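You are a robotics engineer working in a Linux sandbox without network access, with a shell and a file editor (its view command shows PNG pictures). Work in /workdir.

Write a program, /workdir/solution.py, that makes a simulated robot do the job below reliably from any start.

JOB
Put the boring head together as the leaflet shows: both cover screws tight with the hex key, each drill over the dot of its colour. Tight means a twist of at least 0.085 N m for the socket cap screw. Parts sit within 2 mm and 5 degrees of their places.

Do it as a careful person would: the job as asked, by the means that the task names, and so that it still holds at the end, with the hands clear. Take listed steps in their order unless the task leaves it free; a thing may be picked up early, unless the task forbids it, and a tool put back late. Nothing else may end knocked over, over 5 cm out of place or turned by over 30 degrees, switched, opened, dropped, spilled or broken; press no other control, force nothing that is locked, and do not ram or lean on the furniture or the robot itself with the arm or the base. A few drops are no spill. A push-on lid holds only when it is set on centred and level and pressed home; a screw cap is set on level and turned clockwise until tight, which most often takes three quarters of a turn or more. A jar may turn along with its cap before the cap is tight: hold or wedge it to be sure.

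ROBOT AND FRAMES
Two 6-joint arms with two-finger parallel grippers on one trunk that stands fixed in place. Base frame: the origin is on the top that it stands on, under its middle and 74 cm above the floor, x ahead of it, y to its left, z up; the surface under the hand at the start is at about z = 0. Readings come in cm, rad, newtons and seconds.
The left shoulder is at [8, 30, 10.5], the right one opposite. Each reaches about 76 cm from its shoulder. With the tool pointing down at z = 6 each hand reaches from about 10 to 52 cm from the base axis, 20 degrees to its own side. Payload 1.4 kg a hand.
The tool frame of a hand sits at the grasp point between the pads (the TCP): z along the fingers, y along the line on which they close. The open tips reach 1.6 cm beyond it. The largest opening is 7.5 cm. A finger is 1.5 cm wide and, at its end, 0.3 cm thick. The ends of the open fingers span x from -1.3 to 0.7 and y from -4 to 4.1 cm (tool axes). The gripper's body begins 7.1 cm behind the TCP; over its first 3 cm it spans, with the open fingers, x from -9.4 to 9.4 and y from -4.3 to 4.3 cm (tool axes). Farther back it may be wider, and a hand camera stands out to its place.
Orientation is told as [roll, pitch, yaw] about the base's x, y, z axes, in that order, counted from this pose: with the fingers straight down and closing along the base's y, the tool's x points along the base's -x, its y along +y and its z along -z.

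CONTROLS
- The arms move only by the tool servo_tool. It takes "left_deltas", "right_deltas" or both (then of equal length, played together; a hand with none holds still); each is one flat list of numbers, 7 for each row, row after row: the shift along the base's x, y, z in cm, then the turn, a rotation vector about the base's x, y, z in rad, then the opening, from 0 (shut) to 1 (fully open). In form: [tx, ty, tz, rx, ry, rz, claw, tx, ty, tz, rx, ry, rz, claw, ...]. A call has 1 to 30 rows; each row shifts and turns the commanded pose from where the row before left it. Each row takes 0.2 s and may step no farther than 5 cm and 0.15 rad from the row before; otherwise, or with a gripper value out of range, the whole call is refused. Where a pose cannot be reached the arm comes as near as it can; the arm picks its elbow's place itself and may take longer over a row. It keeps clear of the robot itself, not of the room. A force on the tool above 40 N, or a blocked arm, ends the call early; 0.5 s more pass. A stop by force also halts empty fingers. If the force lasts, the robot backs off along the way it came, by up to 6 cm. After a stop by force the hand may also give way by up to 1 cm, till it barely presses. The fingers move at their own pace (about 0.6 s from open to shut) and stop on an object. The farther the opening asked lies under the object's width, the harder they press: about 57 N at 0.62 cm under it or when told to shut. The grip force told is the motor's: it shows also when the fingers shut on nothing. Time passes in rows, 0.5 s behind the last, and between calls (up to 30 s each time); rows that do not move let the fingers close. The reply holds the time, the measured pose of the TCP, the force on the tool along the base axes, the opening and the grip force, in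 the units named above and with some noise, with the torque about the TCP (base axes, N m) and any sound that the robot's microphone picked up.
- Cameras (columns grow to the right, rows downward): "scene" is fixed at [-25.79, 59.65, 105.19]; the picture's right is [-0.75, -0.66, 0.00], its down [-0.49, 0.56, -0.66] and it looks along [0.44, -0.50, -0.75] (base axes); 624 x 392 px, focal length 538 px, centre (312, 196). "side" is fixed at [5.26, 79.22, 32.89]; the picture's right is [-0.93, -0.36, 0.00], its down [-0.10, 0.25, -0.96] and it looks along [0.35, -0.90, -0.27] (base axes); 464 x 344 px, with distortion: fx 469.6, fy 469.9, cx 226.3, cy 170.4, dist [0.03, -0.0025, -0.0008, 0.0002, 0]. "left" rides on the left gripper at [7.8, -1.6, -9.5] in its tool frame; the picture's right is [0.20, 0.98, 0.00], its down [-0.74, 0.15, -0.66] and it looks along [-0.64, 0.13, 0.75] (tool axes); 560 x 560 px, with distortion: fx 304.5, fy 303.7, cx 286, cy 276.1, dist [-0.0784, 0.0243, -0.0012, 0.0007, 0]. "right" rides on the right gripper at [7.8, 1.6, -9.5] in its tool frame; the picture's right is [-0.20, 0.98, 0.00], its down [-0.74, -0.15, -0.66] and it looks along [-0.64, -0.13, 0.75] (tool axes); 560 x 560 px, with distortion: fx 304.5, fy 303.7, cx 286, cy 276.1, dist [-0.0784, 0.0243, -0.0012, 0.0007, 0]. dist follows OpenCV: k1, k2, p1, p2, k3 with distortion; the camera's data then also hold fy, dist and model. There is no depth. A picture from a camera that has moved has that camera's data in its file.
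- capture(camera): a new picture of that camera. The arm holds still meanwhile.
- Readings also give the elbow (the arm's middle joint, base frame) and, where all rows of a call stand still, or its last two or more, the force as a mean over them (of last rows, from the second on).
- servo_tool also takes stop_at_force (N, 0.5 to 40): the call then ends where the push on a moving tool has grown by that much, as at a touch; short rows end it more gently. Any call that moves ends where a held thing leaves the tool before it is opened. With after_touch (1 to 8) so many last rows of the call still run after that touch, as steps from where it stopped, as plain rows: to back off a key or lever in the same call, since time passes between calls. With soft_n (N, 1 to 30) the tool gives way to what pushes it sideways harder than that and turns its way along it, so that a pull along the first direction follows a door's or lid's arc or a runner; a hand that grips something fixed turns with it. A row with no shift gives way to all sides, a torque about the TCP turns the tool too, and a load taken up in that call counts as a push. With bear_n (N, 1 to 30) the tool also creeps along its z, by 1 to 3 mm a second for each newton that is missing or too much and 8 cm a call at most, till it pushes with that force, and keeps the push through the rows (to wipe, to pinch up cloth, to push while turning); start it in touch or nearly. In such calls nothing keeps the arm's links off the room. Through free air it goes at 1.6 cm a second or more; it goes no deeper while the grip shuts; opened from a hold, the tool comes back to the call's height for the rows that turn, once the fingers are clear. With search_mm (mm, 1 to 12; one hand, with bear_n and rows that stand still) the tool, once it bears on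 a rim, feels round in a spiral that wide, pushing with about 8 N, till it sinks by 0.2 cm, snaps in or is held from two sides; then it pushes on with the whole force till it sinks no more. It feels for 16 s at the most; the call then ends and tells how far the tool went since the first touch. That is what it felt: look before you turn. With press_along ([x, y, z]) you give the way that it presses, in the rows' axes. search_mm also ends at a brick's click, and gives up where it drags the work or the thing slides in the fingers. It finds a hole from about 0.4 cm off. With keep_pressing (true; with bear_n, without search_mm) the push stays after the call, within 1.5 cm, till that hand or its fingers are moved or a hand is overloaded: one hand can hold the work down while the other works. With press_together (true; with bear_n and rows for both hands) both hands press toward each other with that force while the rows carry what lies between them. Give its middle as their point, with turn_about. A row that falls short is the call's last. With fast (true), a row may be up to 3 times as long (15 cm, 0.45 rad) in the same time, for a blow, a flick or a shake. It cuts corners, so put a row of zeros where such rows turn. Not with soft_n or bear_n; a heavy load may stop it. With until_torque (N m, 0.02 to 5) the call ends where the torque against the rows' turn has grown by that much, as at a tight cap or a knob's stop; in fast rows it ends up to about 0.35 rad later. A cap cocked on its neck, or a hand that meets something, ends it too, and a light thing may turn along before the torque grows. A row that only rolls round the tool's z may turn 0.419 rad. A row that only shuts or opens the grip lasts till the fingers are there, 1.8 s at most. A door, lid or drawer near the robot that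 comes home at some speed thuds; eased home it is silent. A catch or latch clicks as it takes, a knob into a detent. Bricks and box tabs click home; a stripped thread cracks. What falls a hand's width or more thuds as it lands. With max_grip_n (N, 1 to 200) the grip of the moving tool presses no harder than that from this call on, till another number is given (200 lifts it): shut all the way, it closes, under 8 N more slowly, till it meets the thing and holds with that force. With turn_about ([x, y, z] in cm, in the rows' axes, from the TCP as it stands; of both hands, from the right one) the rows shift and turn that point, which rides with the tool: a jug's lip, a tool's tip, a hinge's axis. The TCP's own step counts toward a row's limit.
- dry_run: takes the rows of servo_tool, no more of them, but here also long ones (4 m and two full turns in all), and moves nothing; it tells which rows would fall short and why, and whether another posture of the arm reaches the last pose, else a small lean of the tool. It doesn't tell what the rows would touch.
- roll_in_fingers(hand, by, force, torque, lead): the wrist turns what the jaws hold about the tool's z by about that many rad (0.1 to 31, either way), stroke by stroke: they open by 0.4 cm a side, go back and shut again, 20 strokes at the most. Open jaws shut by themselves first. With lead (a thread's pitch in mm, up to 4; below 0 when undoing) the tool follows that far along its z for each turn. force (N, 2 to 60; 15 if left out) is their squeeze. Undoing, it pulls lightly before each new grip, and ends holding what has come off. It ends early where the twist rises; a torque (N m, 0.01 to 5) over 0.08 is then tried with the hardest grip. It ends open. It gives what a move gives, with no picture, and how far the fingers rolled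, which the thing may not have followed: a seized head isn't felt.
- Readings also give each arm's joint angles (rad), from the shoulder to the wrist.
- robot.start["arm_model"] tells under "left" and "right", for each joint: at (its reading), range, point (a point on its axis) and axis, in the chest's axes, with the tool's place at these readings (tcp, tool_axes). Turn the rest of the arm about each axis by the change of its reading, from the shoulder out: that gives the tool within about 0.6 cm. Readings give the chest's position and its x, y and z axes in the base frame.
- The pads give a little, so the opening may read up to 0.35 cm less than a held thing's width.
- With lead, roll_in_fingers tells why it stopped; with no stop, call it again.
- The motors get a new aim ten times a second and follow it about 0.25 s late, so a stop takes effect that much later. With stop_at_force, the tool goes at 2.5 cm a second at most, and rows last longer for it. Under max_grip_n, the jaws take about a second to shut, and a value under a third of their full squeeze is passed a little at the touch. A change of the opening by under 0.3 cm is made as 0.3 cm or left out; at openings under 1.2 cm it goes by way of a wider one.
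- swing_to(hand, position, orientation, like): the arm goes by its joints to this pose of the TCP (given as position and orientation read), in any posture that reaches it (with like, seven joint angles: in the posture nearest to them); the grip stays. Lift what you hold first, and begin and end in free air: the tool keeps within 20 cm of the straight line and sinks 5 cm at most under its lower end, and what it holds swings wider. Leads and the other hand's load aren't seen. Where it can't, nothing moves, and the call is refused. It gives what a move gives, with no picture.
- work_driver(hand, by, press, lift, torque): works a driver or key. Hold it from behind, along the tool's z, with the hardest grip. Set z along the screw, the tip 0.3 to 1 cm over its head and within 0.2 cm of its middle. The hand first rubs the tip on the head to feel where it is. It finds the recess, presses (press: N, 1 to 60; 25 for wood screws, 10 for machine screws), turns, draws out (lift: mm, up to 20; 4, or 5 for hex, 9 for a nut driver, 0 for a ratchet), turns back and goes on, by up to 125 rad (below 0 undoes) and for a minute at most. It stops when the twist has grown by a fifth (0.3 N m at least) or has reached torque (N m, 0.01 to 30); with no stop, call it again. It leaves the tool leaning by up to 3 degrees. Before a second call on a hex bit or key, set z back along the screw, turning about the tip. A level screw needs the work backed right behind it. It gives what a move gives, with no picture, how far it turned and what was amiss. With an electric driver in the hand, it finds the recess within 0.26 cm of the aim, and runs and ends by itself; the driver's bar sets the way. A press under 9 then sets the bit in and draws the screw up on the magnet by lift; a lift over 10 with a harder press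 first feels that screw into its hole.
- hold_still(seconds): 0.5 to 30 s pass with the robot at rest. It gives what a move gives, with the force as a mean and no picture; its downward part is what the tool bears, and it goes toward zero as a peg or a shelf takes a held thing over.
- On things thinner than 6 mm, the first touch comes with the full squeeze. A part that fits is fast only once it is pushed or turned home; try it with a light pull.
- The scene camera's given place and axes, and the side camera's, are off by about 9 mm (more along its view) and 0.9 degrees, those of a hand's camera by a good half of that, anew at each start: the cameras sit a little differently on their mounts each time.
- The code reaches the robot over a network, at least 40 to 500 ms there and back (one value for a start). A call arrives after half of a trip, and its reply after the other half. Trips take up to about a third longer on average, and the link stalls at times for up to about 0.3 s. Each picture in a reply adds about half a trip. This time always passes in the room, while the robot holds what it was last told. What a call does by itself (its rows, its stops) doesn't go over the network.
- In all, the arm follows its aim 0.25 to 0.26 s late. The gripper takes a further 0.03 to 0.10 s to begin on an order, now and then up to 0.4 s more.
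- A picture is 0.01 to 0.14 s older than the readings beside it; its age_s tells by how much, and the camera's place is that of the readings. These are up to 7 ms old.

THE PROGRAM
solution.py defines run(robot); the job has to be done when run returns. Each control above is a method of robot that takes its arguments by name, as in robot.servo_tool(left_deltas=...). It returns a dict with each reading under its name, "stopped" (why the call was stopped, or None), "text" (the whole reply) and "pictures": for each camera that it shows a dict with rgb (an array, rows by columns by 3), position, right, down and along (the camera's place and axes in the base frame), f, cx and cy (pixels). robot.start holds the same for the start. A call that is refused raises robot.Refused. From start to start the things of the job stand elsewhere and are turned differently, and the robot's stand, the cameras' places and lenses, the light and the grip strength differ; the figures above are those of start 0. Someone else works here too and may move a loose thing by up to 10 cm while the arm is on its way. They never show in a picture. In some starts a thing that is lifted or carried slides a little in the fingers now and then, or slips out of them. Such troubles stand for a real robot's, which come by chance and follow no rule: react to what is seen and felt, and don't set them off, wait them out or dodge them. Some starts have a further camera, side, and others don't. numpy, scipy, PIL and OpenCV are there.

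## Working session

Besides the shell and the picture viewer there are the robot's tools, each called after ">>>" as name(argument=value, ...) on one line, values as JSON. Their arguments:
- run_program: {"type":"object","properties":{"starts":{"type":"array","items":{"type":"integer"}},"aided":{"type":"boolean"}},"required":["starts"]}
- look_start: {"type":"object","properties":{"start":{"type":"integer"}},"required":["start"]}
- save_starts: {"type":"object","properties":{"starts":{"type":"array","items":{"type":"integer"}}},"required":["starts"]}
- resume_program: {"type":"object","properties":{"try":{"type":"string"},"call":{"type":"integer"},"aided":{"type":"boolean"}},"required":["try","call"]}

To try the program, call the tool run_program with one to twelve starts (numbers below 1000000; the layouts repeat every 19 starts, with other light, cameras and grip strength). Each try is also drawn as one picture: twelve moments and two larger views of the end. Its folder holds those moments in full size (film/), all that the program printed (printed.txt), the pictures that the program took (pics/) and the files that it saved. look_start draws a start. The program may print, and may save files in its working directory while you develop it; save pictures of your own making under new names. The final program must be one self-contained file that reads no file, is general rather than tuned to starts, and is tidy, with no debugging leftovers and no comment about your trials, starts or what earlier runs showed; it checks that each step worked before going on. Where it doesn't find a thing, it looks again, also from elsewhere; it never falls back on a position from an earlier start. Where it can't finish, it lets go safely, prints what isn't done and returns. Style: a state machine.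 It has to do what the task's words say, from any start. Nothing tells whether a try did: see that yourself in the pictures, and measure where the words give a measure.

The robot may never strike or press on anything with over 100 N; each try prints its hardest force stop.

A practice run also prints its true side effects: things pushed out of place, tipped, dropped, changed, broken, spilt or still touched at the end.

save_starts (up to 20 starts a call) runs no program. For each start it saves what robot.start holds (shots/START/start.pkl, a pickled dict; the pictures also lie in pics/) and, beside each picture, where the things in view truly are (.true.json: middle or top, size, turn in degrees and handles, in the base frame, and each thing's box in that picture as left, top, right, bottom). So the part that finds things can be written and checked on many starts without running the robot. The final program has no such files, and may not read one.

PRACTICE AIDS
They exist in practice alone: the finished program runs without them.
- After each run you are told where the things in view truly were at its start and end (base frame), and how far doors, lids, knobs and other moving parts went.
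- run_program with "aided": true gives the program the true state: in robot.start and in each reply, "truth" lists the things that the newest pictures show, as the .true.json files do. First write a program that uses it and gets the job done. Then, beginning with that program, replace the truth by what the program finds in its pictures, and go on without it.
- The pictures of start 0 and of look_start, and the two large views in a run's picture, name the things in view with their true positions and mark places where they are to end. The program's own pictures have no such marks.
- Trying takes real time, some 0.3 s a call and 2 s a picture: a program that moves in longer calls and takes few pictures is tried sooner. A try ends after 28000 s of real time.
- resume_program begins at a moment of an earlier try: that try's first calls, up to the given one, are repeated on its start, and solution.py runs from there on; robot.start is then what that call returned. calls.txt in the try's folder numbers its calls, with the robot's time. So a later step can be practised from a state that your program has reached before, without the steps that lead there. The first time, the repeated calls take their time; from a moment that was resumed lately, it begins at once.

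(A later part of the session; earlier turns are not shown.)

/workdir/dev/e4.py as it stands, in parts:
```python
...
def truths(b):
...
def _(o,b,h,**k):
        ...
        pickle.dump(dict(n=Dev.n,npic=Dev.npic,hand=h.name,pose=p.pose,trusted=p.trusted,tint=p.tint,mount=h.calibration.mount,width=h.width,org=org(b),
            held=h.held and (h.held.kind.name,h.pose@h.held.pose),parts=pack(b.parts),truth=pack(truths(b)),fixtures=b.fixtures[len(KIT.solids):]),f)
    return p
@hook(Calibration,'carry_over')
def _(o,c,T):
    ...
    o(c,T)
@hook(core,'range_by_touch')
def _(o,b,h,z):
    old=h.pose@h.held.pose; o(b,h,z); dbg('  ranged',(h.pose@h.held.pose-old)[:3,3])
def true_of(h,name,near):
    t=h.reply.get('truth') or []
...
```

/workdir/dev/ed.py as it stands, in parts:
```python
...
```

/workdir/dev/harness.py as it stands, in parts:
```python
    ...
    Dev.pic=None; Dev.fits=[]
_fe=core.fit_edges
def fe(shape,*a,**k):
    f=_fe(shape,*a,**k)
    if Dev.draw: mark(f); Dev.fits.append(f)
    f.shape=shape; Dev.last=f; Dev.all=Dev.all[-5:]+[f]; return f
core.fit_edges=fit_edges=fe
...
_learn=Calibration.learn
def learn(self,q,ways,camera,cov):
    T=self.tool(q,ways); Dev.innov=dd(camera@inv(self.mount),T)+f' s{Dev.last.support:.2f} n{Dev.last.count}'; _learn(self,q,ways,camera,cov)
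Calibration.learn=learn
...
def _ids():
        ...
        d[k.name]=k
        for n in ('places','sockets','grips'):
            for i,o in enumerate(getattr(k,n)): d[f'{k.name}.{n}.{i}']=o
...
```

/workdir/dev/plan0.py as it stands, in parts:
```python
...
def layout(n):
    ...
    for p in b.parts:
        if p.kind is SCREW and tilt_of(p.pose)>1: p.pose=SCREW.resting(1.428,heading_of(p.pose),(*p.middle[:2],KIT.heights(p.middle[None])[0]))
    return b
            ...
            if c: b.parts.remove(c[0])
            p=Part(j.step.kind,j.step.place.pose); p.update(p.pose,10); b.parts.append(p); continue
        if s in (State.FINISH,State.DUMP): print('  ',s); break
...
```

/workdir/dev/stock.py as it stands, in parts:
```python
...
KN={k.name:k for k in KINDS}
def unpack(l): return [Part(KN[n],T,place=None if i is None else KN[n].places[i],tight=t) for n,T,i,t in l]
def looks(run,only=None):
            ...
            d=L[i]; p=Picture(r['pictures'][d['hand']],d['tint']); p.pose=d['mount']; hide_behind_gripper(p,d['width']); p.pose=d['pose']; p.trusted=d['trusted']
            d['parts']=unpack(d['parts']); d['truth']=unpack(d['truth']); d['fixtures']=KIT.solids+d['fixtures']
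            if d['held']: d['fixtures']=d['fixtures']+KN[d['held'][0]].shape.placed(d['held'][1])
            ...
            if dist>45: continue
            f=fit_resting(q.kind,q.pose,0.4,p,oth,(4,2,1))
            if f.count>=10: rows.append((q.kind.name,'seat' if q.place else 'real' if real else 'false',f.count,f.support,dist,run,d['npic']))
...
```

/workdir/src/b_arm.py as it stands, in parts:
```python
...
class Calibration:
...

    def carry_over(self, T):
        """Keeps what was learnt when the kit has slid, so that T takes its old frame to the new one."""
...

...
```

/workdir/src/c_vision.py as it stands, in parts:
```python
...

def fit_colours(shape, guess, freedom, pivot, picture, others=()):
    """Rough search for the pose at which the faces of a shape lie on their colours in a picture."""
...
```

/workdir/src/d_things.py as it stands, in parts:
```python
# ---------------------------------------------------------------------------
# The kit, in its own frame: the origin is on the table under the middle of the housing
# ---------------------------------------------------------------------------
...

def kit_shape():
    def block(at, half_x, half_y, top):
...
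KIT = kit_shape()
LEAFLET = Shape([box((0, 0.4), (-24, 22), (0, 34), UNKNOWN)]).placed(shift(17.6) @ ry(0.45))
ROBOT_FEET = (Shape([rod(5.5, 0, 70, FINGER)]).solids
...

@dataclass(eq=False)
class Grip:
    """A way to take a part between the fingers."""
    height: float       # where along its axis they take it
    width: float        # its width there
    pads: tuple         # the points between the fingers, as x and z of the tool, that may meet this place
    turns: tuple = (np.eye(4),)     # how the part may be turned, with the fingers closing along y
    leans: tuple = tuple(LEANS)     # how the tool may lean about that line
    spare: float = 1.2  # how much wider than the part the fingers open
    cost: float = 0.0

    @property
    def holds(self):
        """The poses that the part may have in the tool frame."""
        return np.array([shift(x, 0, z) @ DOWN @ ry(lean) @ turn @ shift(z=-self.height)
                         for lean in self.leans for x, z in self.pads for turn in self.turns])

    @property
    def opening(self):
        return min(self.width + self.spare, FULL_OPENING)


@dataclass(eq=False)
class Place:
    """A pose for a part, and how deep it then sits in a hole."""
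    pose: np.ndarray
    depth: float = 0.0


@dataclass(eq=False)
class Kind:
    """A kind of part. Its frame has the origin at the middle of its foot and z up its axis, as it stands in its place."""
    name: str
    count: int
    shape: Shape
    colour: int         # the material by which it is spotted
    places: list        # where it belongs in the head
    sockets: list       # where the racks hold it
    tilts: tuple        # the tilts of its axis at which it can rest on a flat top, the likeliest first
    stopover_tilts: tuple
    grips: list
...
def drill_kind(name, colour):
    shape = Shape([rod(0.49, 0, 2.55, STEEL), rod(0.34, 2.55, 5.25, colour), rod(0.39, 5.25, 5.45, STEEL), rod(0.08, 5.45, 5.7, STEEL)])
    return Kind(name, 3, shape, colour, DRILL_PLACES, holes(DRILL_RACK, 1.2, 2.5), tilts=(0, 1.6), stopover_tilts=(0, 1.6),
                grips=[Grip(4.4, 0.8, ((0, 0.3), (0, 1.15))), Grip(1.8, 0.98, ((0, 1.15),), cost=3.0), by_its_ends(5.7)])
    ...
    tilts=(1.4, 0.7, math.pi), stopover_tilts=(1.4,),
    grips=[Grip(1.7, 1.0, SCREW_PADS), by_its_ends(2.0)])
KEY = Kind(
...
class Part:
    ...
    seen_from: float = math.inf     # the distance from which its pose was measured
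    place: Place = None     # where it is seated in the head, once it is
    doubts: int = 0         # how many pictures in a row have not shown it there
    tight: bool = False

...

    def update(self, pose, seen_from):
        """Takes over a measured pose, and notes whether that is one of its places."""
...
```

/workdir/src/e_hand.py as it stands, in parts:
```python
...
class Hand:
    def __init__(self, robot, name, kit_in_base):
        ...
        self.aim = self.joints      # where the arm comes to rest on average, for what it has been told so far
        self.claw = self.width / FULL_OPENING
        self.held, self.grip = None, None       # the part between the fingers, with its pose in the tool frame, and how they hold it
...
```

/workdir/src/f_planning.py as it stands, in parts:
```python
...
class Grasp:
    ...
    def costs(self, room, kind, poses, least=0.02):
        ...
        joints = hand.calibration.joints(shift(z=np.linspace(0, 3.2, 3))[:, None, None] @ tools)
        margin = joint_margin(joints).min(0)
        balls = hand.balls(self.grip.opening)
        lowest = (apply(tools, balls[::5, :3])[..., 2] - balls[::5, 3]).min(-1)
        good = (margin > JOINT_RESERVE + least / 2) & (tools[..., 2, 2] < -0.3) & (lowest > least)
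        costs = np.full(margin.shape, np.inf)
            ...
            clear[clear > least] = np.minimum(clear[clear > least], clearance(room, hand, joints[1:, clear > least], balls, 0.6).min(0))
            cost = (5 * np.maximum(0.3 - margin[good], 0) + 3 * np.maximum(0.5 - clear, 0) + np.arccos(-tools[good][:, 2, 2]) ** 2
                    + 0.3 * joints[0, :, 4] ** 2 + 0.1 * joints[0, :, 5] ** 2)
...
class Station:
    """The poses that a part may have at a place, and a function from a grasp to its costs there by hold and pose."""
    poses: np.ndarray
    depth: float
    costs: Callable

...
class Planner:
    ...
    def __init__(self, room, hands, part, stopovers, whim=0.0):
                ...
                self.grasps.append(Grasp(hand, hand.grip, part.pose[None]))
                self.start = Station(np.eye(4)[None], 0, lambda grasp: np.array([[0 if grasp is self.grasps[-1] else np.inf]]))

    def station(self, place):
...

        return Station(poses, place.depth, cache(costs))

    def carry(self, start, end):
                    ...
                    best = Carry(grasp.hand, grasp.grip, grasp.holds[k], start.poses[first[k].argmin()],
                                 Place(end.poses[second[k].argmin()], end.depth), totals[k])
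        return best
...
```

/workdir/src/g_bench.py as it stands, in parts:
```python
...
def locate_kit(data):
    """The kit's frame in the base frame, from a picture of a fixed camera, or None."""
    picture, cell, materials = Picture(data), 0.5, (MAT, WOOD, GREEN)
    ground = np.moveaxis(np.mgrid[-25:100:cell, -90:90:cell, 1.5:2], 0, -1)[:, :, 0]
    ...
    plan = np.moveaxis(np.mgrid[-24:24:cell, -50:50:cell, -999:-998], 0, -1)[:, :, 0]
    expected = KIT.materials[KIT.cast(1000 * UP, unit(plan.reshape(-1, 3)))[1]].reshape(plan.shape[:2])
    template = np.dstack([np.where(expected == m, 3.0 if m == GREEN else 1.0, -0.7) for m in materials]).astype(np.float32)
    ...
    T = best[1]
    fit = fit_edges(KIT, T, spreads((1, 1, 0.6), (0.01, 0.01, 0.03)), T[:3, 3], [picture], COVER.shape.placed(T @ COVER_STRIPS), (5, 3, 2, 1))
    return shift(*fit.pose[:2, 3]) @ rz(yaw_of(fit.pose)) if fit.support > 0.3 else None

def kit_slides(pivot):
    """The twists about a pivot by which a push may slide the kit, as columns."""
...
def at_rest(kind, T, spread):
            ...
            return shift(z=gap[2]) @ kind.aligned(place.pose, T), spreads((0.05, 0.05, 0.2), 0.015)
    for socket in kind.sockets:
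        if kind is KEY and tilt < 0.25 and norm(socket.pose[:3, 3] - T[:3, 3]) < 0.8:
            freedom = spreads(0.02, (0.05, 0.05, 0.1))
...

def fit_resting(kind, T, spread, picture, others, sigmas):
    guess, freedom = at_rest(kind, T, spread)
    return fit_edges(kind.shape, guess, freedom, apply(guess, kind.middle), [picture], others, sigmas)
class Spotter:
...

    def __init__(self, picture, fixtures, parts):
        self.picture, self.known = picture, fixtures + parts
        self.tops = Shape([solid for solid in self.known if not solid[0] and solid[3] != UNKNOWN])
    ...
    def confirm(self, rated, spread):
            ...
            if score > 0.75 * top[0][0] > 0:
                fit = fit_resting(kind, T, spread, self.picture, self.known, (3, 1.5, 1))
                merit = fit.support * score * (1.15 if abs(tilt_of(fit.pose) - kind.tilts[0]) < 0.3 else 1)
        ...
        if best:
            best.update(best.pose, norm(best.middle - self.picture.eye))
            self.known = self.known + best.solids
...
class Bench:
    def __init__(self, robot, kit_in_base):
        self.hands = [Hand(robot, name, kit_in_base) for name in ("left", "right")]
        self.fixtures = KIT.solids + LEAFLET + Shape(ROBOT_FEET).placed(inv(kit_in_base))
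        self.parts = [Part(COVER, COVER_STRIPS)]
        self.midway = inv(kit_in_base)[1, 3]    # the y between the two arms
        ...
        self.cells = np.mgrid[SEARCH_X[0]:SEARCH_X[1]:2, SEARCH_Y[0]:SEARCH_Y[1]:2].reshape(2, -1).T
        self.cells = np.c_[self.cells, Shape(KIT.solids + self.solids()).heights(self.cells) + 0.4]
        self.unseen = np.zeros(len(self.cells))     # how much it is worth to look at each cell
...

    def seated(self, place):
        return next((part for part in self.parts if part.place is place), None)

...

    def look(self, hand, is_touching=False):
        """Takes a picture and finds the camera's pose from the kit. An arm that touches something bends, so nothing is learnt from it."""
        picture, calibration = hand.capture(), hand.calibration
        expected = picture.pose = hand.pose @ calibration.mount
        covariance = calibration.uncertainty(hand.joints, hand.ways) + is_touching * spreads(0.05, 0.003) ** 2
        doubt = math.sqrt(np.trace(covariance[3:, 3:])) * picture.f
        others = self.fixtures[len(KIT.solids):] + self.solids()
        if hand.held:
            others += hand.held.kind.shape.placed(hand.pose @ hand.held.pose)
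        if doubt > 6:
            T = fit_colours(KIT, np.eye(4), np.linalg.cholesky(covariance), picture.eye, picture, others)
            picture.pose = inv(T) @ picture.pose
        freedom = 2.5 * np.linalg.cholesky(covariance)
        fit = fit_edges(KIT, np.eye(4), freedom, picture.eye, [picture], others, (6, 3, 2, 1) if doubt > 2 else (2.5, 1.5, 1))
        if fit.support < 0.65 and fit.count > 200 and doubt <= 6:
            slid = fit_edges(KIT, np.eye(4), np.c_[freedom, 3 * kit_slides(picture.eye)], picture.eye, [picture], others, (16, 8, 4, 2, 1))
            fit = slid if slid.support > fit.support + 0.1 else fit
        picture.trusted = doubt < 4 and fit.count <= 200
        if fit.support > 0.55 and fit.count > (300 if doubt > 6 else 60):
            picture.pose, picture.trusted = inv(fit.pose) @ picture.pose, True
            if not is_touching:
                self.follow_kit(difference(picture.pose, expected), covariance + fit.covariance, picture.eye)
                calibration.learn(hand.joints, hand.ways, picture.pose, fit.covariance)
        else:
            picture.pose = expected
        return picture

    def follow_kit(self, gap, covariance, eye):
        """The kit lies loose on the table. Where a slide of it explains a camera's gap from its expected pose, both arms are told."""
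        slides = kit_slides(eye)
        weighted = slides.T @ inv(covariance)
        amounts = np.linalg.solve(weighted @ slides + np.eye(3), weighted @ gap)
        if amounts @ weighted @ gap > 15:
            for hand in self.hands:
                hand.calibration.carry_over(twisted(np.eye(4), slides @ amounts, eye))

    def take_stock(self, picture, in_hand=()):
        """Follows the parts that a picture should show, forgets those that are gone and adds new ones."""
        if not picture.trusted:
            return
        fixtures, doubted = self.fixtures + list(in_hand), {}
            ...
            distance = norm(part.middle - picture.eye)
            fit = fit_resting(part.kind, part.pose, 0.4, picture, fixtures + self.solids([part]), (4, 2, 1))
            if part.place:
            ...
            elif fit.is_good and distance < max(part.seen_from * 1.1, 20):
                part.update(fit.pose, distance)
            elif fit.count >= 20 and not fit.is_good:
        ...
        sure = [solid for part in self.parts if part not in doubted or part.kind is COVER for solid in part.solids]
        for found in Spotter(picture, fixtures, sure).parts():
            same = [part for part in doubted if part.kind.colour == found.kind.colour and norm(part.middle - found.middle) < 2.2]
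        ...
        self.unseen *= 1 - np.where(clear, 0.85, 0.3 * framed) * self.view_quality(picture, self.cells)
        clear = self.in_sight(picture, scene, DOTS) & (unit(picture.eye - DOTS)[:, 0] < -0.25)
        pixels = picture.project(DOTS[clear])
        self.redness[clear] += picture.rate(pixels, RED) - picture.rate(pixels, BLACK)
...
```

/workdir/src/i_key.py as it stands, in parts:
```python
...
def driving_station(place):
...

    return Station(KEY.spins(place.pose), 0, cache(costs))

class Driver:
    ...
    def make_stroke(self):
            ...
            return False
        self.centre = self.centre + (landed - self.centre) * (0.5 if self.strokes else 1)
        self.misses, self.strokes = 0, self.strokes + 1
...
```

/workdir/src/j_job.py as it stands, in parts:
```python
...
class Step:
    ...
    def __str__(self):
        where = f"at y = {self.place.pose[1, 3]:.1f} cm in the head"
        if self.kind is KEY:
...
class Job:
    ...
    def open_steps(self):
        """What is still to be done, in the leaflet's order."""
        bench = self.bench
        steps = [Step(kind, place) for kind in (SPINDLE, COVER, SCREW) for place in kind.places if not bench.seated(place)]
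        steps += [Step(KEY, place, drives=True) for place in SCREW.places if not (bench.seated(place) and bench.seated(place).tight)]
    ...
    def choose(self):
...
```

View /workdir/v/a.png

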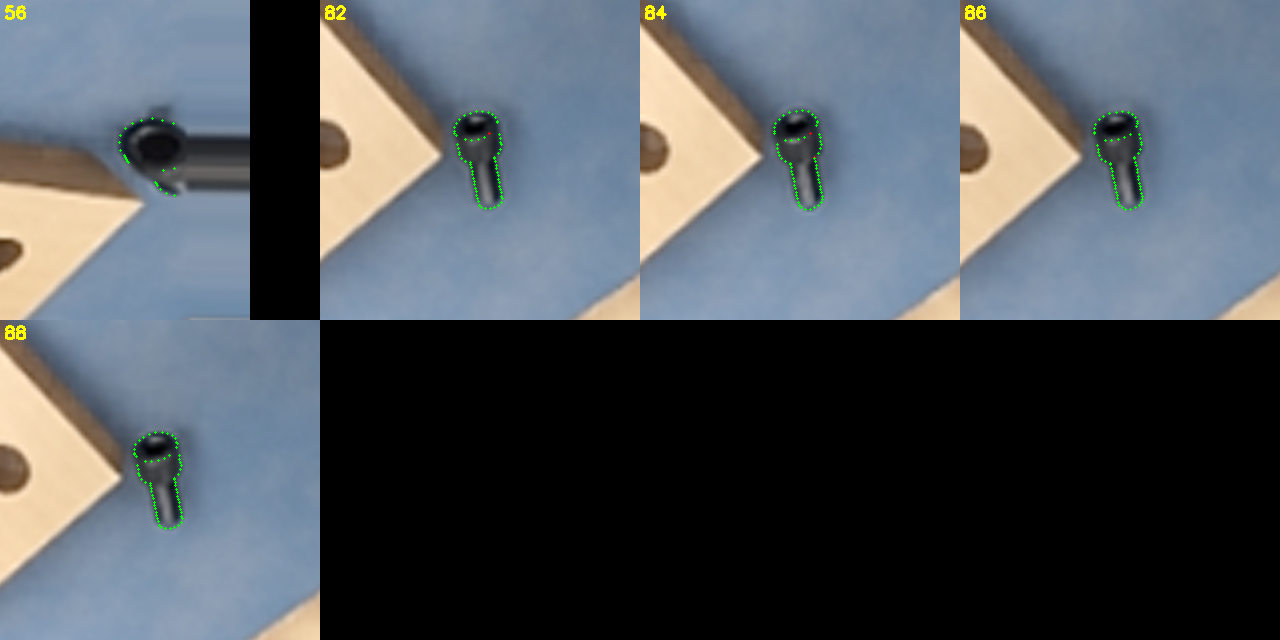

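```bash
cd /workdir/dev; cat > /tmp/e.py <<'E'
from ed import *
# --- b
between('b','    def carry_over(self, T):','    def learn(','')
# --- c: one picture per fit, amounts kept
between('c','@dataclass\nclass Fit:','def fit_colours(','''@dataclass
class Fit:
    pose: np.ndarray
    covariance: np.ndarray      # of a twist about the fit's pivot
    amounts: np.ndarray         # how far it went from the first guess in each of its freedoms
    found: float                # how many of the expected edge points were found
    count: int                  # how many were expected

    @property
    def support(self):
        return self.found / max(self.count, 1)

    @property
    def strain(self):
        return norm(self.amounts)

    @property
    def is_good(self):
        return self.count >= 12 and self.support > 0.46 + 0.8 / math.sqrt(self.count)

    @property
    def is_bad(self):
        return self.count >= 30 and self.support < 0.44


def fit_edges(shape, guess, freedom, pivot, picture, others=(), sigmas=(4.0, 2.0, 1.0)):
    """Moves a shape until its edges lie on those of a picture.

    The columns of freedom are the twists about pivot that it may make, each one standard deviation long.
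    """
    x, T = np.zeros(freedom.shape[1]), guess
    for sigma in sigmas:
        matches = EdgeMatches(picture, shape, T, others, math.ceil(2.5 * sigma + 1))
        if not len(matches.points):
            return Fit(T, freedom @ freedom.T, x, 0.0, 0)
        for _ in range(6):
            gaps, sure = matches.pull(T, sigma)
            J = matches.jacobian(T, pivot + (freedom @ x)[:3]) @ freedom
            sure = sure / (sigma ** 2 * (0.5 + sure.sum() / 150))
            information = np.eye(len(x)) + J.T @ (J * sure[:, None])
            x = x + np.linalg.solve(information, J.T @ (gaps * sure) - x)
            T = twisted(guess, freedom @ x, pivot)
    return Fit(T, freedom @ inv(information) @ freedom.T, x, float(matches.found(T).sum()), len(matches.points))


''')
for f in 'eghi': sub(f,'[picture]','picture',0)
sub('e','self.claw = self.width / FULL_OPENING','self.claw = min(self.width / FULL_OPENING, 1.0)')
# --- d
sub('d',"the origin is on the table under the middle of the housing","the origin is on the table under the middle of the housing as it is laid out")
between('d','def kit_shape():','LEAFLET =','''def board_shape():
    """The table with the mat, and the racks and blocks that are fixed on it."""
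    def block(at, half_x, half_y, top):
        return box((at[0] - half_x, at[0] + half_x), (at[1] - half_y, at[1] + half_y), (MAT_TOP, top), WOOD)

    solids = [
        box((-50, 40), (-70, 70), (-4, 0), WOOD),
        box(MAT_X, MAT_Y, (0, MAT_TOP), WOOD), box(MAT_X, MAT_Y, (MAT_TOP, MAT_TOP + 0.01), MAT),
        block((-1.3, 24.8), 5.1, 8.0, 2.1), block((-0.5, -27.4), 3.8, 5.7, 2.5), block(KEY_BLOCK, 1.6, 1.6, 3.9),
        block(PIN_BLOCK, 1.3, 1.3, 2.3), block((-10.0, 3.25), 1.3, 3.55, 2.1), disc(0.45, (*PIN_BLOCK, 2.3), HOLE),
        block((10.8, 6.4), 3.3, 0.4, 1.8), block((10.8, -6.4), 3.3, 0.4, 1.8)]
    solids += [disc(0.53, (*at, 2.1), HOLE) for at in SPINDLE_RACK] + [disc(0.33, (*at, 2.1), HOLE) for at in SCREW_BLOCK]
    return Shape(solids)


def housing_shape():
    solids = [
        box((-3.76, 3.76), (-16.17, 13.13), (MAT_TOP, 1.4), GREEN), box((-1.58, 1.58), (-15.78, -12.6), (1.4, BODY_TOP), GREEN),
        box((-2.9, 2.9), (-12.6, 12.6), (1.4, POCKET_FLOOR), STEEL), box((-2.902, -2.9), (-10.03, 10.03), (1.87, 3.73), WHITE),
        disc(0.41, (0, PIN_HOLE, BODY_TOP), HOLE)]
    for side in (-1, 1):
        solids += [box(sorted((1.9 * side, 2.9 * side)), (-12.6, 12.6), (POCKET_FLOOR, BODY_TOP), STEEL),
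                   box((-1.9, 1.9), sorted((9.9 * side, 12.6 * side)), (POCKET_FLOOR, BODY_TOP), STEEL)]
    for y, dot in zip(BUSHINGS, DOTS):
        solids += [disc(0.75, (0, y, POCKET_FLOOR), BRASS), disc(0.48, (0, y, POCKET_FLOOR), HOLE, layer=2),
                   disc(0.69, dot, DOT, ry(math.pi / 2), layer=2)]
    return Shape(solids + [disc(0.29, (0, y, BODY_TOP), HOLE) for y in SCREW_HOLES])


def kit_shape(housing_pose):
    return Shape(BOARD.solids + HOUSING.placed(housing_pose))


BOARD, HOUSING = board_shape(), housing_shape()
''')
between('d','@dataclass(eq=False)\nclass Place:','@dataclass(eq=False)\nclass Kind:','''@dataclass(eq=False)
class Place:
    """A pose for a part, and how deep it then sits in a hole. A place in the housing counts from that."""
    offset: np.ndarray
    depth: float = 0.0
    housing: "Housing" = None

    @property
    def pose(self):
        return self.housing.pose @ self.offset if self.housing else self.offset

    def moved_to(self, pose):
        return replace(self, offset=self.offset @ inv(self.pose) @ pose)


''')
sub('d',"    places: list        # where it belongs in the head","    seats: list         # where it belongs in the housing")
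sub('d','DRILL_PLACES','DRILL_SEATS',0)
sub('d','''@dataclass(eq=False)
class Part:''','''class Housing:
    """The body of the head. It stands loose on the mat, and its seats go with it when it slides."""

    def __init__(self):
        self.pose = np.eye(4)
        own = {seat: replace(seat, housing=self) for kind in KINDS for seat in kind.seats}
        self.seats = {kind: [own[seat] for seat in kind.seats] for kind in KINDS}

    @property
    def solids(self):
        return HOUSING.placed(self.pose)

    def slides(self, pivot):
        """The twists about a pivot by which a push may slide it, as columns."""
        return np.array([(0.3, 0, 0, 0, 0, 0), (0, 0.3, 0, 0, 0, 0), 0.02 * np.r_[np.cross(UP, pivot - self.pose[:3, 3]), UP]]).T


@dataclass(eq=False)
class Part:''')
between('d','    def update(self, pose, seen_from):','\n\n# -----','''    def update(self, pose, seen_from, housing):
        """Takes over a measured pose, and notes whether that is one of its seats."""
        self.pose, self.seen_from, self.doubts, self.seat = pose, seen_from, 0, None
        for seat in housing.seats[self.kind]:
            gaps = apply(pose, self.kind.shape.outline) - apply(self.kind.aligned(seat.pose, pose), self.kind.shape.outline)
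            if seen_from < 30 and norm(gaps[:, :2]).mean() < 0.2 and -0.7 < gaps[:, 2].max() < 0.16:
                self.seat = seat
''')
sub('d',"    place: Place = None     # where it is seated in the head, once it is","    seat: Place = None      # where it sits in the housing, once it does")
sub('d',"grips=[Grip(1.7, 1.0, SCREW_PADS), by_its_ends(2.0)])","grips=[Grip(1.7, 1.0, SCREW_PADS), Grip(0.65, 0.55, ((0, 1.3), (0, 1.42)), leans=LEANS[2::3], cost=3.0), by_its_ends(2.0)])")
# --- f
sub('f','''        margin = joint_margin(joints).min(0)
''','''        margin = (joint_margin(joints) + np.linspace(0, 0.06, 3)[:, None, None]).min(0)     # higher up, the tool may lean
''')
sub('f',"good = (margin > JOINT_RESERVE + least / 2) &","good = (margin > 0.03 + least / 3) &")
sub('f',"cost = (5 * np.maximum(0.3 - margin[good], 0) + 3","cost = (np.interp(margin[good], (0.0, 0.1, 0.3), (4, 1, 0)) + 3")
sub('f','''    poses: np.ndarray
    depth: float
    costs''','''    place: Place
    poses: np.ndarray
    costs''')
sub('f',"Station(np.eye(4)[None], 0, lambda","Station(None, np.eye(4)[None], lambda")
sub('f',"return Station(poses, place.depth, cache(costs))","return Station(place, poses, cache(costs))")
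sub('f',"Place(end.poses[second[k].argmin()], end.depth), totals[k])","end.place.moved_to(end.poses[second[k].argmin()]), totals[k])")
sub('i',"return Station(KEY.spins(place.pose), 0, cache(costs))","return Station(place, KEY.spins(place.pose), cache(costs))")
# --- g
import re
for f in ('g_bench','h_carrying','i_key','j_job'):
    p=f'/workdir/src/{f}.py'; s=open(p).read()
    s=re.sub(r'\b(part|other|screw)\.place\b',r'\1.seat',s); open(p,'w').write(s)
sub('g',"picture, cell, materials = Picture(data), 0.5, (MAT, WOOD, GREEN)","picture, kit, cell, materials = Picture(data), kit_shape(np.eye(4)), 0.5, (MAT, WOOD, GREEN)")
sub('g',"expected = KIT.materials[KIT.cast(","expected = kit.materials[kit.cast(")
sub('g',"fit = fit_edges(KIT, T, spreads((1, 1","fit = fit_edges(kit, T, spreads((1, 1")
between('g','def kit_slides(pivot):','    for socket in kind.sockets:\n        if kind is KEY and tilt','''def at_rest(kind, T, spread, housing):
    """The pose of rest that a part near the pose T is in, and the twists about its middle by which it may differ from that."""
    tilt, heading, middle = tilt_of(T), heading_of(T), apply(T, kind.middle)
    for seat in housing.seats[kind]:
        gap = difference(T, kind.aligned(seat.pose, T))
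        if norm(gap[:2]) < 0.4 and -0.8 < gap[2] < seat.depth - 0.2 and norm(gap[3:]) < 0.15:
            return shift(z=gap[2]) @ kind.aligned(seat.pose, T), spreads((0.05, 0.05, 0.2), 0.015)
''')
sub('g','''def fit_resting(kind, T, spread, picture, others, sigmas):
    guess, freedom = at_rest(kind, T, spread)''','''def fit_resting(kind, T, spread, housing, picture, others, sigmas):
    guess, freedom = at_rest(kind, T, spread, housing)''')
sub('g','''    def __init__(self, picture, fixtures, parts):
        self.picture, self.known = picture, fixtures + parts''','''    def __init__(self, picture, housing, fixtures, parts):
        self.picture, self.housing, self.known = picture, housing, fixtures + parts''')
sub('g',"fit_resting(kind, T, spread, self.picture,","fit_resting(kind, T, spread, self.housing, self.picture,")
sub('g',"best.update(best.pose, norm(best.middle - self.picture.eye))","best.update(best.pose, norm(best.middle - self.picture.eye), self.housing)")
sub('g',"        self.fixtures = KIT.solids + LEAFLET + Shape(ROBOT_FEET).placed(inv(kit_in_base))\n","        self.surroundings = LEAFLET + Shape(ROBOT_FEET).placed(inv(kit_in_base))\n        self.housing = Housing()\n")
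sub('g',"Shape(KIT.solids + self.solids()).heights","Shape(BOARD.solids + HOUSING.solids + self.solids()).heights")
sub('g','''    @property
    def holder(self):''','''    @property
    def fixtures(self):
        return BOARD.solids + self.housing.solids + self.surroundings

    @property
    def holder(self):''')
sub('g','''    def seated(self, place):
        return next((part for part in self.parts if part.seat is place), None)''','''    def seated(self, seat):
        return next((part for part in self.parts if part.seat is seat), None)''')
between('g','    def look(self, hand, is_touching=False):','    def take_stock(','''    def look(self, hand, is_touching=False):
        """Takes a picture and finds the camera's pose from the kit. An arm that touches something bends, so nothing is learnt from it."""
        picture, calibration = hand.capture(), hand.calibration
        expected = picture.pose = hand.pose @ calibration.mount
        covariance = calibration.uncertainty(hand.joints, hand.ways) + is_touching * spreads(0.05, 0.003) ** 2
        doubt = math.sqrt(np.trace(covariance[3:, 3:])) * picture.f
        kit, others = kit_shape(self.housing.pose), self.surroundings + self.solids()
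        if hand.held:
            others += hand.held.kind.shape.placed(hand.pose @ hand.held.pose)
        if doubt > 6:
            T = fit_colours(kit, np.eye(4), np.linalg.cholesky(covariance), picture.eye, picture, others)
            picture.pose = inv(T) @ picture.pose

        def fit_camera(shape, hiding=()):
            return fit_edges(shape, np.eye(4), 2.5 * np.linalg.cholesky(covariance), picture.eye, picture, others + list(hiding),
                             (6, 3, 2, 1) if doubt > 2 else (2.5, 1.5, 1))

        fit = fit_camera(kit)
        if doubt <= 6 and self.surveyed:
            pose = self.find_housing(picture, fit_camera(BOARD, self.housing.solids), others)
            if abs(apply(pose, DOTS) - apply(self.housing.pose, DOTS)).max() > 0.05:
                slid = fit_camera(kit_shape(pose))
                if slid.support > fit.support + 0.012:
                    fit = slid
                    self.move_housing(pose)
        picture.trusted = doubt < 4 and fit.count <= 200
        if fit.support > 0.55 and fit.count > (300 if doubt > 6 else 60):
            picture.pose, picture.trusted = inv(fit.pose) @ picture.pose, True
            if not is_touching:
                calibration.learn(hand.joints, hand.ways, picture.pose, fit.covariance)
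        else:
            picture.pose = expected
        return picture

    def find_housing(self, picture, board, others):
        """The housing's pose on the board, given the fit of that to a picture. Where it doesn't show well, its pose as it was."""
        eye, others, guess = picture.eye, BOARD.placed(board.pose) + others, board.pose @ self.housing.pose
        slides = self.housing.slides(eye)
        freedom = np.c_[slides, np.linalg.cholesky(board.covariance)]
        fit = fit_edges(HOUSING, guess, freedom, eye, picture, others, (8, 4, 2, 1))
        if fit.is_bad and fit.count > 150:
            guess = fit_colours(HOUSING, guess, 12 * slides, eye, picture, BOARD.solids)
            fit = fit_edges(HOUSING, guess, freedom, eye, picture, BOARD.solids, (8, 4, 2, 1))
        if fit.count < 150 or fit.support < 0.6:
            return self.housing.pose
        pose = twisted(inv(board.pose) @ guess, slides @ fit.amounts[:3], eye)
        return shift(*pose[:2, 3]) @ rz(yaw_of(pose))

    def move_housing(self, pose):
        for part in self.parts:
            if part.seat:
                part.pose = pose @ inv(self.housing.pose) @ part.pose
        self.housing.pose = pose

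''')
sub('g',"fit = fit_resting(part.kind, part.pose, 0.4, picture,","fit = fit_resting(part.kind, part.pose, 0.4, self.housing, picture,")
sub('g',"part.update(fit.pose, distance)","part.update(fit.pose, distance, self.housing)")
sub('g',"Spotter(picture, fixtures, sure)","Spotter(picture, self.housing, fixtures, sure)")
sub('g','''        clear = self.in_sight(picture, scene, DOTS) & (unit(picture.eye - DOTS)[:, 0] < -0.25)
        pixels = picture.project(DOTS[clear])''','''        dots = apply(self.housing.pose, DOTS)
        clear = self.in_sight(picture, scene, dots) & (unit(picture.eye - dots)[:, 0] < -0.25)
        pixels = picture.project(dots[clear])''')
# --- i
sub('i',"        self.centre = screw.seat.pose[:2, 3]\n","        self.offset = np.zeros(2)       # of the screw from its seat, as the key's tip reads in it\n")
sub('i','''    @property
    def tip(self):''','''    @property
    def centre(self):
        return self.screw.seat.pose[:2, 3] + self.offset

    @property
    def tip(self):''')
sub('i',"self.centre = self.centre + (landed - self.centre) * (0.5 if self.strokes else 1)","self.offset += (landed - self.centre) * (0.5 if self.strokes else 1)")
# --- j
sub('j','''where = f"at y = {self.place.pose[1, 3]:.1f} cm in the head"''','''where = f"at y = {self.place.offset[1, 3]:.1f} cm in the head"''')
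between('j','        bench = self.bench\n        steps = [Step(kind, place)','        gaps = [difference(key.pose','''        bench, seats = self.bench, self.bench.housing.seats
        steps = [Step(kind, seat) for kind in (SPINDLE, COVER, SCREW) for seat in seats[kind] if not bench.seated(seat)]
        steps += [Step(KEY, seat, drives=True) for seat in seats[SCREW] if not (bench.seated(seat) and bench.seated(seat).tight)]
        steps += [Step(RED_DRILL if redness > 0 else BLACK_DRILL, seat) for seat, redness in zip(seats[RED_DRILL], bench.redness)
                  if not bench.seated(seat)]
        steps += [Step(PIN, seat) for seat in seats[PIN] if not bench.seated(seat)]
''')
between('j','        if self.key_home is None and bench.loose(KEY):','        steps = [step for step in self.open_steps() if not','')
sub('j','''        take_up(self.bench, self.part, self.carry)
''','''        if self.part.kind is KEY and self.key_home is None:
            is_upright = tilt_of(self.part.pose) < 0.3
            self.key_home = KEY.sockets[0].moved_to(KEY.sockets[0].pose @ rz(is_upright * yaw_of(self.part.pose)))
        take_up(self.bench, self.part, self.carry)
''')
E
PYTHONPATH=$PYTHONPATH:. python /tmp/e.py; grep -n "KIT\b\|\.places\|DRILL_PLACES" ../src/*.py; python - <<'E'
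import glob,json
for n in range(19):
    ys={(t['yaw'],tuple(t['centre'])) for f in glob.glob(f'/workdir/shots/{n}/pics/*.true.json') for t in json.load(open(f))['things'] if 'key' in t['name'] and 'centre' in t}
    print(n,ys,end='; ')
E
grep -h "slipped" ../runs/*/log.txt | cut -c1-100; python - <<'E'
import json
print([t['name'] for t in json.load(open('/workdir/shots/0/pics/000_scene.true.json'))['things']])
E
```

```text
0 {(-90.0, (48.0, -32.0, 5.6))}; 1 set(); 2 set(); 3 set(); 4 set(); 5 set(); 6 set(); 7 {(-90.0, (43.0, -32.0, 5.6))}; 8 {(-90.0, (48.0, -22.0, 5.6))}; 9 set(); 10 {(-90.0, (43.0, -17.0, 5.6))}; 11 set(); 12 {(-90.0, (48.0, -22.0, 5.6))}; 13 set(); 14 set(); 15 set(); 16 set(); 17 {(-90.0, (48.0, -22.0, 5.6))}; 18 {(-90.0, (43.0, -22.0, 5.6))}; #98 p25 130s TROUBLE bring the spindle slipped out of the left hand
#55 p15 88s TROUBLE take the spindle slipped out of the left hand
#106 p27 176s TROUBLE bring the spindle slipped out of the left hand
#324 p68 439s TROUBLE take the cover slipped out of the left hand
['geared spindle', 'red dowel drill', 'geared spindle', 'black dowel drill', 'geared spindle', 'red dowel drill', 'geared spindle', 'black dowel drill', 'geared spindle', 'red dowel drill', 'geared spindle', 'black dowel drill', 'gear cover plate', 'brass index pin', 'socket cap screw', 'yellow t-handle hex key']
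```

```bash
cd /workdir/dev; cat > /tmp/e.py <<'E'
from ed import *
sub('harness.py','''    f=_fe(shape,*a,**k)
    if Dev.draw: mark(f); Dev.fits.append(f)''','''    f=_fe(shape,*a,**k); f.matches=[Dev.em] if f.count else []
    if Dev.draw and shape is not BOARD and shape is not HOUSING: mark(f); Dev.fits.append(f)''')
sub('harness.py','_fe=core.fit_edges\n','''_fe=core.fit_edges
_em=EdgeMatches.__init__
def em(s,*a): _em(s,*a); Dev.em=s
EdgeMatches.__init__=em
''')
sub('harness.py',"('places','sockets','grips')","('seats','sockets','grips')")
sub('harness.py',"f' s{Dev.last.support:.2f} n{Dev.last.count}'; _learn","f' s{Dev.last.support:.2f} n{Dev.last.count}'; _learn")
s=open('e4.py').read()
s=s.replace('p.place','p.seat').replace('q.place','q.seat').replace("def pack(parts): return [(p.kind.name,p.pose,None if p.seat is None else p.kind.places.index(p.seat),p.tight) for p in parts]","def pack(parts): return [(p.kind.name,p.pose,None if p.seat is None else p.seat.housing.seats[p.kind].index(p.seat),p.tight) for p in parts]")
s=s.replace("fixtures=b.fixtures[len(KIT.solids):])","fixtures=b.surroundings,housing=b.housing.pose)")
i=s.index("@hook(Calibration,'carry_over')"); j=s.index("@hook(core,'range_by_touch')")
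s=s[:i]+'''@hook(Bench,'move_housing')
def _(o,b,T):
    t=[p for p in truths(b) if p.kind is COVER and abs(p.pose[0,3])<2]
    dbg('  housing',T[:2,3],f'{math.degrees(yaw_of(T)):.2f}',t and f'cover {t[0].pose[:2,3]}'); o(b,T)
'''+s[j:]
s=s[:s.index('def true_of')]
open('e4.py','w').write(s)
sub('stock.py',"def unpack(l): return [Part(KN[n],T,place=None if i is None else KN[n].places[i],tight=t) for n,T,i,t in l]","def unpack(l,H): return [Part(KN[n],T,seat=None if i is None else H.seats[KN[n]][i],tight=t) for n,T,i,t in l]")
sub('stock.py',"d['parts']=unpack(d['parts']); d['truth']=unpack(d['truth']); d['fixtures']=KIT.solids+d['fixtures']","H=Housing(); H.pose=d.get('housing',np.eye(4)); d['H']=H; d['around']=d['fixtures']; d['parts']=unpack(d['parts'],H); d['truth']=unpack(d['truth'],H); d['fixtures']=BOARD.solids+H.solids+d['fixtures']")
sub('stock.py','q.place','q.seat',0); sub('stock.py','0.4,p,oth',"0.4,d['H'],p,oth",0)
sub('plan0.py','KIT.heights','BOARD.heights'); sub('plan0.py','p.update(p.pose,10)','p.update(p.pose,10,b.housing)',0)
E
PYTHONPATH=$PYTHONPATH:. python /tmp/e.py
cat > /tmp/a.py <<'E'
from stock import *
# offline check of the housing tracking on recorded pictures
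for run in sys.argv[1:]:
  b=object.__new__(Bench); b.housing=Housing(); b.parts=[]
  print(run)
  for p,d in looks(run):
    if d['npic']<12 or not p.trusted or d['npic']>125: continue
    b.parts=[]; others=d['around']+[s for q in d['parts'] for s in q.solids]+(KN[d['held'][0]].shape.placed(d['held'][1]) if d['held'] else [])
    F=spreads(0.25,0.012)
    def fc(shape,hide=(),sg=(6,3,2,1)): return fit_edges(shape,np.eye(4),F,p.eye,p,others+list(hide),sg)
    t=time.time(); fit=fc(kit_shape(b.housing.pose)); bo=fc(BOARD,b.housing.solids); pose=b.find_housing(p,bo,others); hf=Dev.last
    gap=abs(apply(pose,DOTS)-apply(b.housing.pose,DOTS)).max()
    if gap>0.05:
        sl=fc(kit_shape(pose)); ok=sl.support>fit.support+0.012
        tr=[q.pose[:2,3] for q in d['truth'] if q.kind is COVER and abs(q.pose[0,3])<2]
        print(d['npic'],f"rigid {fit.support:.3f}/{fit.count} board {bo.support:.2f}/{bo.count} hous {hf.support:.2f}/{hf.count} slid {sl.support:.3f}",pose[:2,3],f'{math.degrees(yaw_of(pose)):.2f}','TAKEN' if ok else '',tr,f'{time.time()-t:.2f}s')
        if ok: b.housing.pose=pose
E
PYTHONPATH=$PYTHONPATH:. python /tmp/a.py 029_start44 029_start38
```

```text
029_start44
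57 rigid 0.700/333 board 0.82/157 hous 0.63/177 slid 0.716 [-0.12  0.02] 0.21 TAKEN [] 0.15s
58 rigid 0.729/402 board 0.78/62 hous 0.75/276 slid 0.729 [-0.02  0.01] 0.08  [] 0.21s
65 rigid 0.779/362 board 0.84/151 hous 0.76/215 slid 0.792 [ 0.05 -0.02] -0.18 TAKEN [array([0., 0.])] 0.13s
67 rigid 0.794/315 board 0.84/130 hous 0.76/185 slid 0.794 [ 0.01 -0.01] -0.02  [array([0., 0.])] 0.11s
68 rigid 0.800/297 board 0.84/142 hous 0.76/153 slid 0.800 [-0.01 -0.02] 0.03  [array([0., 0.])] 0.10s
71 rigid 0.766/558 board 0.83/51 hous 0.76/507 slid 0.769 [ 0.19 -0.01] -0.00  [array([0., 0.])] 0.23s
72 rigid 0.727/585 board 0.84/11 hous 0.72/601 slid 0.731 [ 0.11 -0.01] 0.01  [array([0., 0.])] 0.25s
73 rigid 0.755/573 board 0.83/37 hous 0.76/517 slid 0.767 [0.26 0.01] 0.50  [array([0.2, 0.1])] 0.23s
74 rigid 0.612/656 board 0.82/294 hous 0.78/355 slid 0.801 [0.26 0.06] 0.92 TAKEN [array([0.2, 0.1])] 0.21s
77 rigid 0.799/530 board 0.81/250 hous 0.79/279 slid 0.803 [0.29 0.06] 1.18  [array([0.2, 0.1])] 0.19s
78 rigid 0.780/400 board 0.77/192 hous 0.79/205 slid 0.781 [0.29 0.07] 1.15  [array([0.2, 0.1])] 0.14s
80 rigid 0.808/493 board 0.84/225 hous 0.80/268 slid 0.818 [0.17 0.05] 0.84  [array([0.2, 0.1])] 0.16s
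82 rigid 0.800/475 board 0.84/216 hous 0.78/259 slid 0.808 [0.18 0.06] 0.92  [array([0.2, 0.1])] 0.15s
83 rigid 0.744/724 board 0.82/117 hous 0.74/580 slid 0.748 [0.11 0.01] 0.52  [array([0.2, 0.1])] 0.28s
84 rigid 0.762/690 board 0.81/96 hous 0.76/598 slid 0.765 [0.16 0.01] 0.76  [array([0.2, 0.1])] 0.29s
85 rigid 0.667/612 board 0.80/83 hous 0.75/478 slid 0.742 [ 0.44 -0.08] -0.24 TAKEN [array([0.5, 0. ])] 0.26s
86 rigid 0.787/1029 board 0.82/440 hous 0.79/593 slid 0.808 [ 0.5  -0.01] -0.02 TAKEN [array([0.5, 0. ])] 0.33s
90 rigid 0.789/726 board 0.83/477 hous 0.70/248 slid 0.788 [ 0.47 -0.02] 0.13  [array([0.5, 0. ])] 0.28s
029_start38
14 rigid 0.813/1391 board 0.83/641 hous 0.81/753 slid 0.816 [-0.05  0.01] -0.03  [] 0.39s
16 rigid 0.801/1433 board 0.80/567 hous 0.80/865 slid 0.804 [-0.04 -0.  ] -0.07  [] 0.36s
31 rigid 0.795/791 board 0.80/578 hous 0.78/210 slid 0.794 [-0.05  0.03] 0.08  [] 0.24s
45 rigid 0.794/1120 board 0.76/405 hous 0.81/711 slid 0.793 [-0.04  0.  ] 0.11  [] 0.37s
46 rigid 0.809/1548 board 0.81/854 hous 0.81/698 slid 0.809 [ 0.   -0.05] -0.02  [] 0.44s
47 rigid 0.801/844 board 0.81/678 hous 0.77/163 slid 0.800 [ 0.05 -0.04] 0.10  [] 0.22s
48 rigid 0.806/1508 board 0.81/751 hous 0.80/763 slid 0.806 [-0.   -0.05] -0.02  [] 0.42s
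60 rigid 0.811/1272 board 0.82/567 hous 0.81/708 slid 0.814 [-0.05 -0.02] -0.12  [] 0.35s
70 rigid 0.817/887 board 0.83/612 hous 0.80/275 slid 0.819 [-0.06  0.02] -0.13  [] 0.39s
71 rigid 0.809/856 board 0.82/654 hous 0.78/201 slid 0.811 [-0.07  0.01] -0.22  [] 0.25s
85 rigid 0.769/512 board 0.81/230 hous 0.75/284 slid 0.773 [-0.1   0.06] -0.18  [] 0.20s
86 rigid 0.723/282 board 0.84/101 hous 0.69/178 slid 0.739 [-0.1 -0. ] -0.08 TAKEN [] 0.13s
87 rigid 0.777/459 board 0.80/129 hous 0.77/334 slid 0.778 [-0.07 -0.08] -0.19  [] 0.20s
91 rigid 0.793/742 board 0.77/310 hous 0.82/407 slid 0.792 [-0.05  0.01] -0.18  [array([0., 0.])] 0.22s
93 rigid 0.790/711 board 0.77/321 hous 0.81/392 slid 0.792 [-0.07  0.01] -0.20  [array([0., 0.])] 0.20s
94 rigid 0.730/1038 board 0.79/372 hous 0.74/599 slid 0.741 [0.03 0.  ] -0.17  [array([0., 0.])] 0.30s
95 rigid 0.725/875 board 0.76/266 hous 0.74/557 slid 0.731 [0.04 0.  ] -0.23  [array([0., 0.])] 0.27s
96 rigid 0.727/972 board 0.79/329 hous 0.75/577 slid 0.740 [ 0.03 -0.  ] -0.17 TAKEN [array([0., 0.])] 0.29s
97 rigid 0.784/441 board 0.84/206 hous 0.74/235 slid 0.787 [-0.01 -0.04] -0.06  [array([0., 0.])] 0.17s
98 rigid 0.749/466 board 0.83/159 hous 0.72/313 slid 0.757 [-0.02 -0.06] -0.04  [array([0., 0.])] 0.16s
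99 rigid 0.773/441 board 0.84/203 hous 0.70/236 slid 0.765 [ 0.08 -0.04] -0.44  [array([0., 0.])] 0.16s
100 rigid 0.781/448 board 0.84/192 hous 0.75/256 slid 0.789 [-0.04 -0.08] -0.29  [array([0., 0.])] 0.17s
101 rigid 0.802/500 board 0.82/224 hous 0.78/283 slid 0.803 [ 0.01 -0.07] -0.33  [array([0., 0.])] 0.18s
102 rigid 0.783/442 board 0.84/187 hous 0.76/259 slid 0.792 [-0.06 -0.07] -0.34  [array([0., 0.])] 0.17s
106 rigid 0.795/957 board 0.82/625 hous 0.76/332 slid 0.797 [-0.01 -0.01] 0.02  [array([0., 0.])] 0.30s
107 rigid 0.813/1250 board 0.82/576 hous 0.82/695 slid 0.820 [-0.01  0.  ] 0.03  [array([0., 0.])] 0.41s
108 rigid 0.805/1062 board 0.82/811 hous 0.79/248 slid 0.810 [-0.    0.01] 0.10  [array([0., 0.])] 0.32s
109 rigid 0.806/680 board 0.82/500 hous 0.77/191 slid 0.806 [-0.02 -0.02] 0.01  [array([0., 0.])] 0.22s
110 rigid 0.819/825 board 0.84/611 hous 0.77/214 slid 0.821 [-0.03 -0.  ] 0.01  [array([0., 0.])] 0.34s
113 rigid 0.800/1087 board 0.79/410 hous 0.81/681 slid 0.806 [-0.01  0.  ] -0.01  [array([0., 0.])] 0.35s
114 rigid 0.802/1557 board 0.82/861 hous 0.81/699 slid 0.802 [-0.01 -0.02] 0.03  [array([0., 0.])] 0.44s
115 rigid 0.772/670 board 0.79/326 hous 0.77/325 slid 0.780 [-0.    0.01] -0.01  [array([0., 0.])] 0.28s
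118 rigid 0.796/1314 board 0.80/735 hous 0.80/574 slid 0.796 [-0.01  0.  ] 0.01  [array([0., 0.])] 0.40s
122 rigid 0.788/906 board 0.82/602 hous 0.73/311 slid 0.789 [-0.01 -0.03] 0.05  [array([0., 0.])] 0.30s
123 rigid 0.788/912 board 0.82/599 hous 0.73/290 slid 0.789 [ 0.   -0.03] 0.01  [array([0., 0.])] 0.30s
125 rigid 0.812/927 board 0.83/405 hous 0.81/522 slid 0.822 [-0.01 -0.01] -0.01  [array([0., 0.])] 0.32s
```

```bash
cd /workdir/dev; sed -i 's/slid.support > fit.support + 0.012/slid.support > fit.support + 0.016/' ../src/g_bench.py; grep -v "touch \[\|SEARCH$" ../runs/029_start47/log.txt | sed -n '/slipped/,$p' | head -8 | cut -c1-200;  grep -v "touch \[\|SEARCH$" ../runs/029_start49/log.txt | grep -B6 -A8 slipped | cut -c1-200
cat > /tmp/a.py <<'E'
from stock import *
ims=[];idx=[]
for run,P,first,r in (('029_start47',np.array([11.8,13.8,2.9]),28,60),('029_start49',np.array([10.8,0,2.2]),69,170)):
  n=0
  for p,d in looks(run):
    px=p.project(P)
    if d['npic']>=first and norm(P-p.eye)<45 and p.shows(px,FAR/2):
        print(d['npic'],round(norm(P-p.eye)),end='; ')
        if n<4: ims.append(cv2.resize(overlay(p,[],2,(px[0]-r,px[1]-r,px[0]+r,px[1]+r)),(320,320))); idx.append(d['npic'])
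        n+=1
  print()
mont(ims,4,'/workdir/v/a.png',1,idx)
E
PYTHONPATH=$PYTHONPATH:. python /tmp/a.py
```

```text
#106 p27 176s TROUBLE bring the spindle slipped out of the left hand
#106 p27 176s RECOVER
#126 p34 202s PLAN put the spindle into its place at y = -4.8 cm in the head | spindle[ 9.4 24.4  3.5]t1 l g3.9 lean-15 c0.2 @[0.00 -4.80 2.08] t0.0 h0
#126 p34 202s TAKE
#136 p37 216s   held True firm s0.61 n147 slid s0.61 [-0.03  0.    0.01] [-0.2 -0.1  0.1] [9.47 24.37 4.16] t0.6 h9 (err [ 0.   -0.02 -0.06] true t1)
#139 p38 222s   held True firm s0.69 n143 slid s0.68 [-0.01 -0.   -0.01] [-0.1  0.7  0. ] [0.01 -4.68 5.75] t1.0 h-86 (err [ 0.01 -0.03  0.03] true t0)
#141 p39 223s   held True firm s0.67 n138 slid s0.68 [-0.01 -0.    0.  ] [ 0.   0.3 -0. ] [-0.12 -4.74 3.42] t0.5 h-92 (err [-0.02  0.04  0.01] true t1)
#147 p39 231s RELEASE
#305 p65 413s   held True firm s0.66 n157 slid s0.66 [ 0.01 -0.   -0.  ] [ 0.   0.1 -0. ] [-0.11 8.00 3.51] t0.3 h7 (err [-0.   -0.   -0.01] true t2)
#311 p65 421s RELEASE
#314 p66 423s   stock  +black drill[8.1 5.1 1.4]t92(FALSE?) =spindle[-0.   8.   4.7]t1*(err [-0.01  0.   -0.02] true t0)
#314 p66 423s PLAN put the cover into its place at y = 0.0 cm in the head | cover[10.8  0.   2.2]t0 l g0.45 lean-30 c0.9 @[0.00 0.00 4.10] t0.0 h0
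#314 p66 423s TAKE
#324 p68 439s   !! servo_tool stopped in row 3 (left hand): the held thing left the tool; the commanded pose is now the measured one []
#324 p68 439s TROUBLE take the cover slipped out of the left hand
#324 p68 439s RECOVER
#326 p69 440s   stock  -black drill[8.1 5.1 1.4]t92
#376 p84 534s   stock  +screw[7.8 8.9 1.3]t80(FALSE?)
#397 p90 576s   stock  -screw[7.8 8.9 1.3]t80
#468 p111 712s   stock  +screw[ 9.5 12.4  1.3]t80(FALSE?)
#479 p114 734s   stock  -screw[ 9.5 12.4  1.3]t80
#479 p114 734s GIVE_UP
#479 p114 734s RECOVER
28 20; 29 33; 30 35; 31 42; 32 34; 33 30; 35 20; 36 18; 37 20; 41 40; 42 38; 43 37; 45 36; 65 40; 66 42; 67 34; 68 34; 72 25; 73 31; 74 41; 75 33; 76 44; 82 32; 83 34; 84 30; 86 44; 90 40; 91 39; 93 45; 94 33; 96 35; 97 34; 100 38; 103 26; 106 32; 107 32; 
69 14; 71 28; 72 38; 74 44; 75 33; 77 43; 78 29; 80 32; 84 33; 90 29; 92 38; 94 41; 95 44; 96 43; 98 33; 100 38; 102 32; 105 38; 106 40; 108 39; 109 32; 110 39; 112 38; 113 44; 
```

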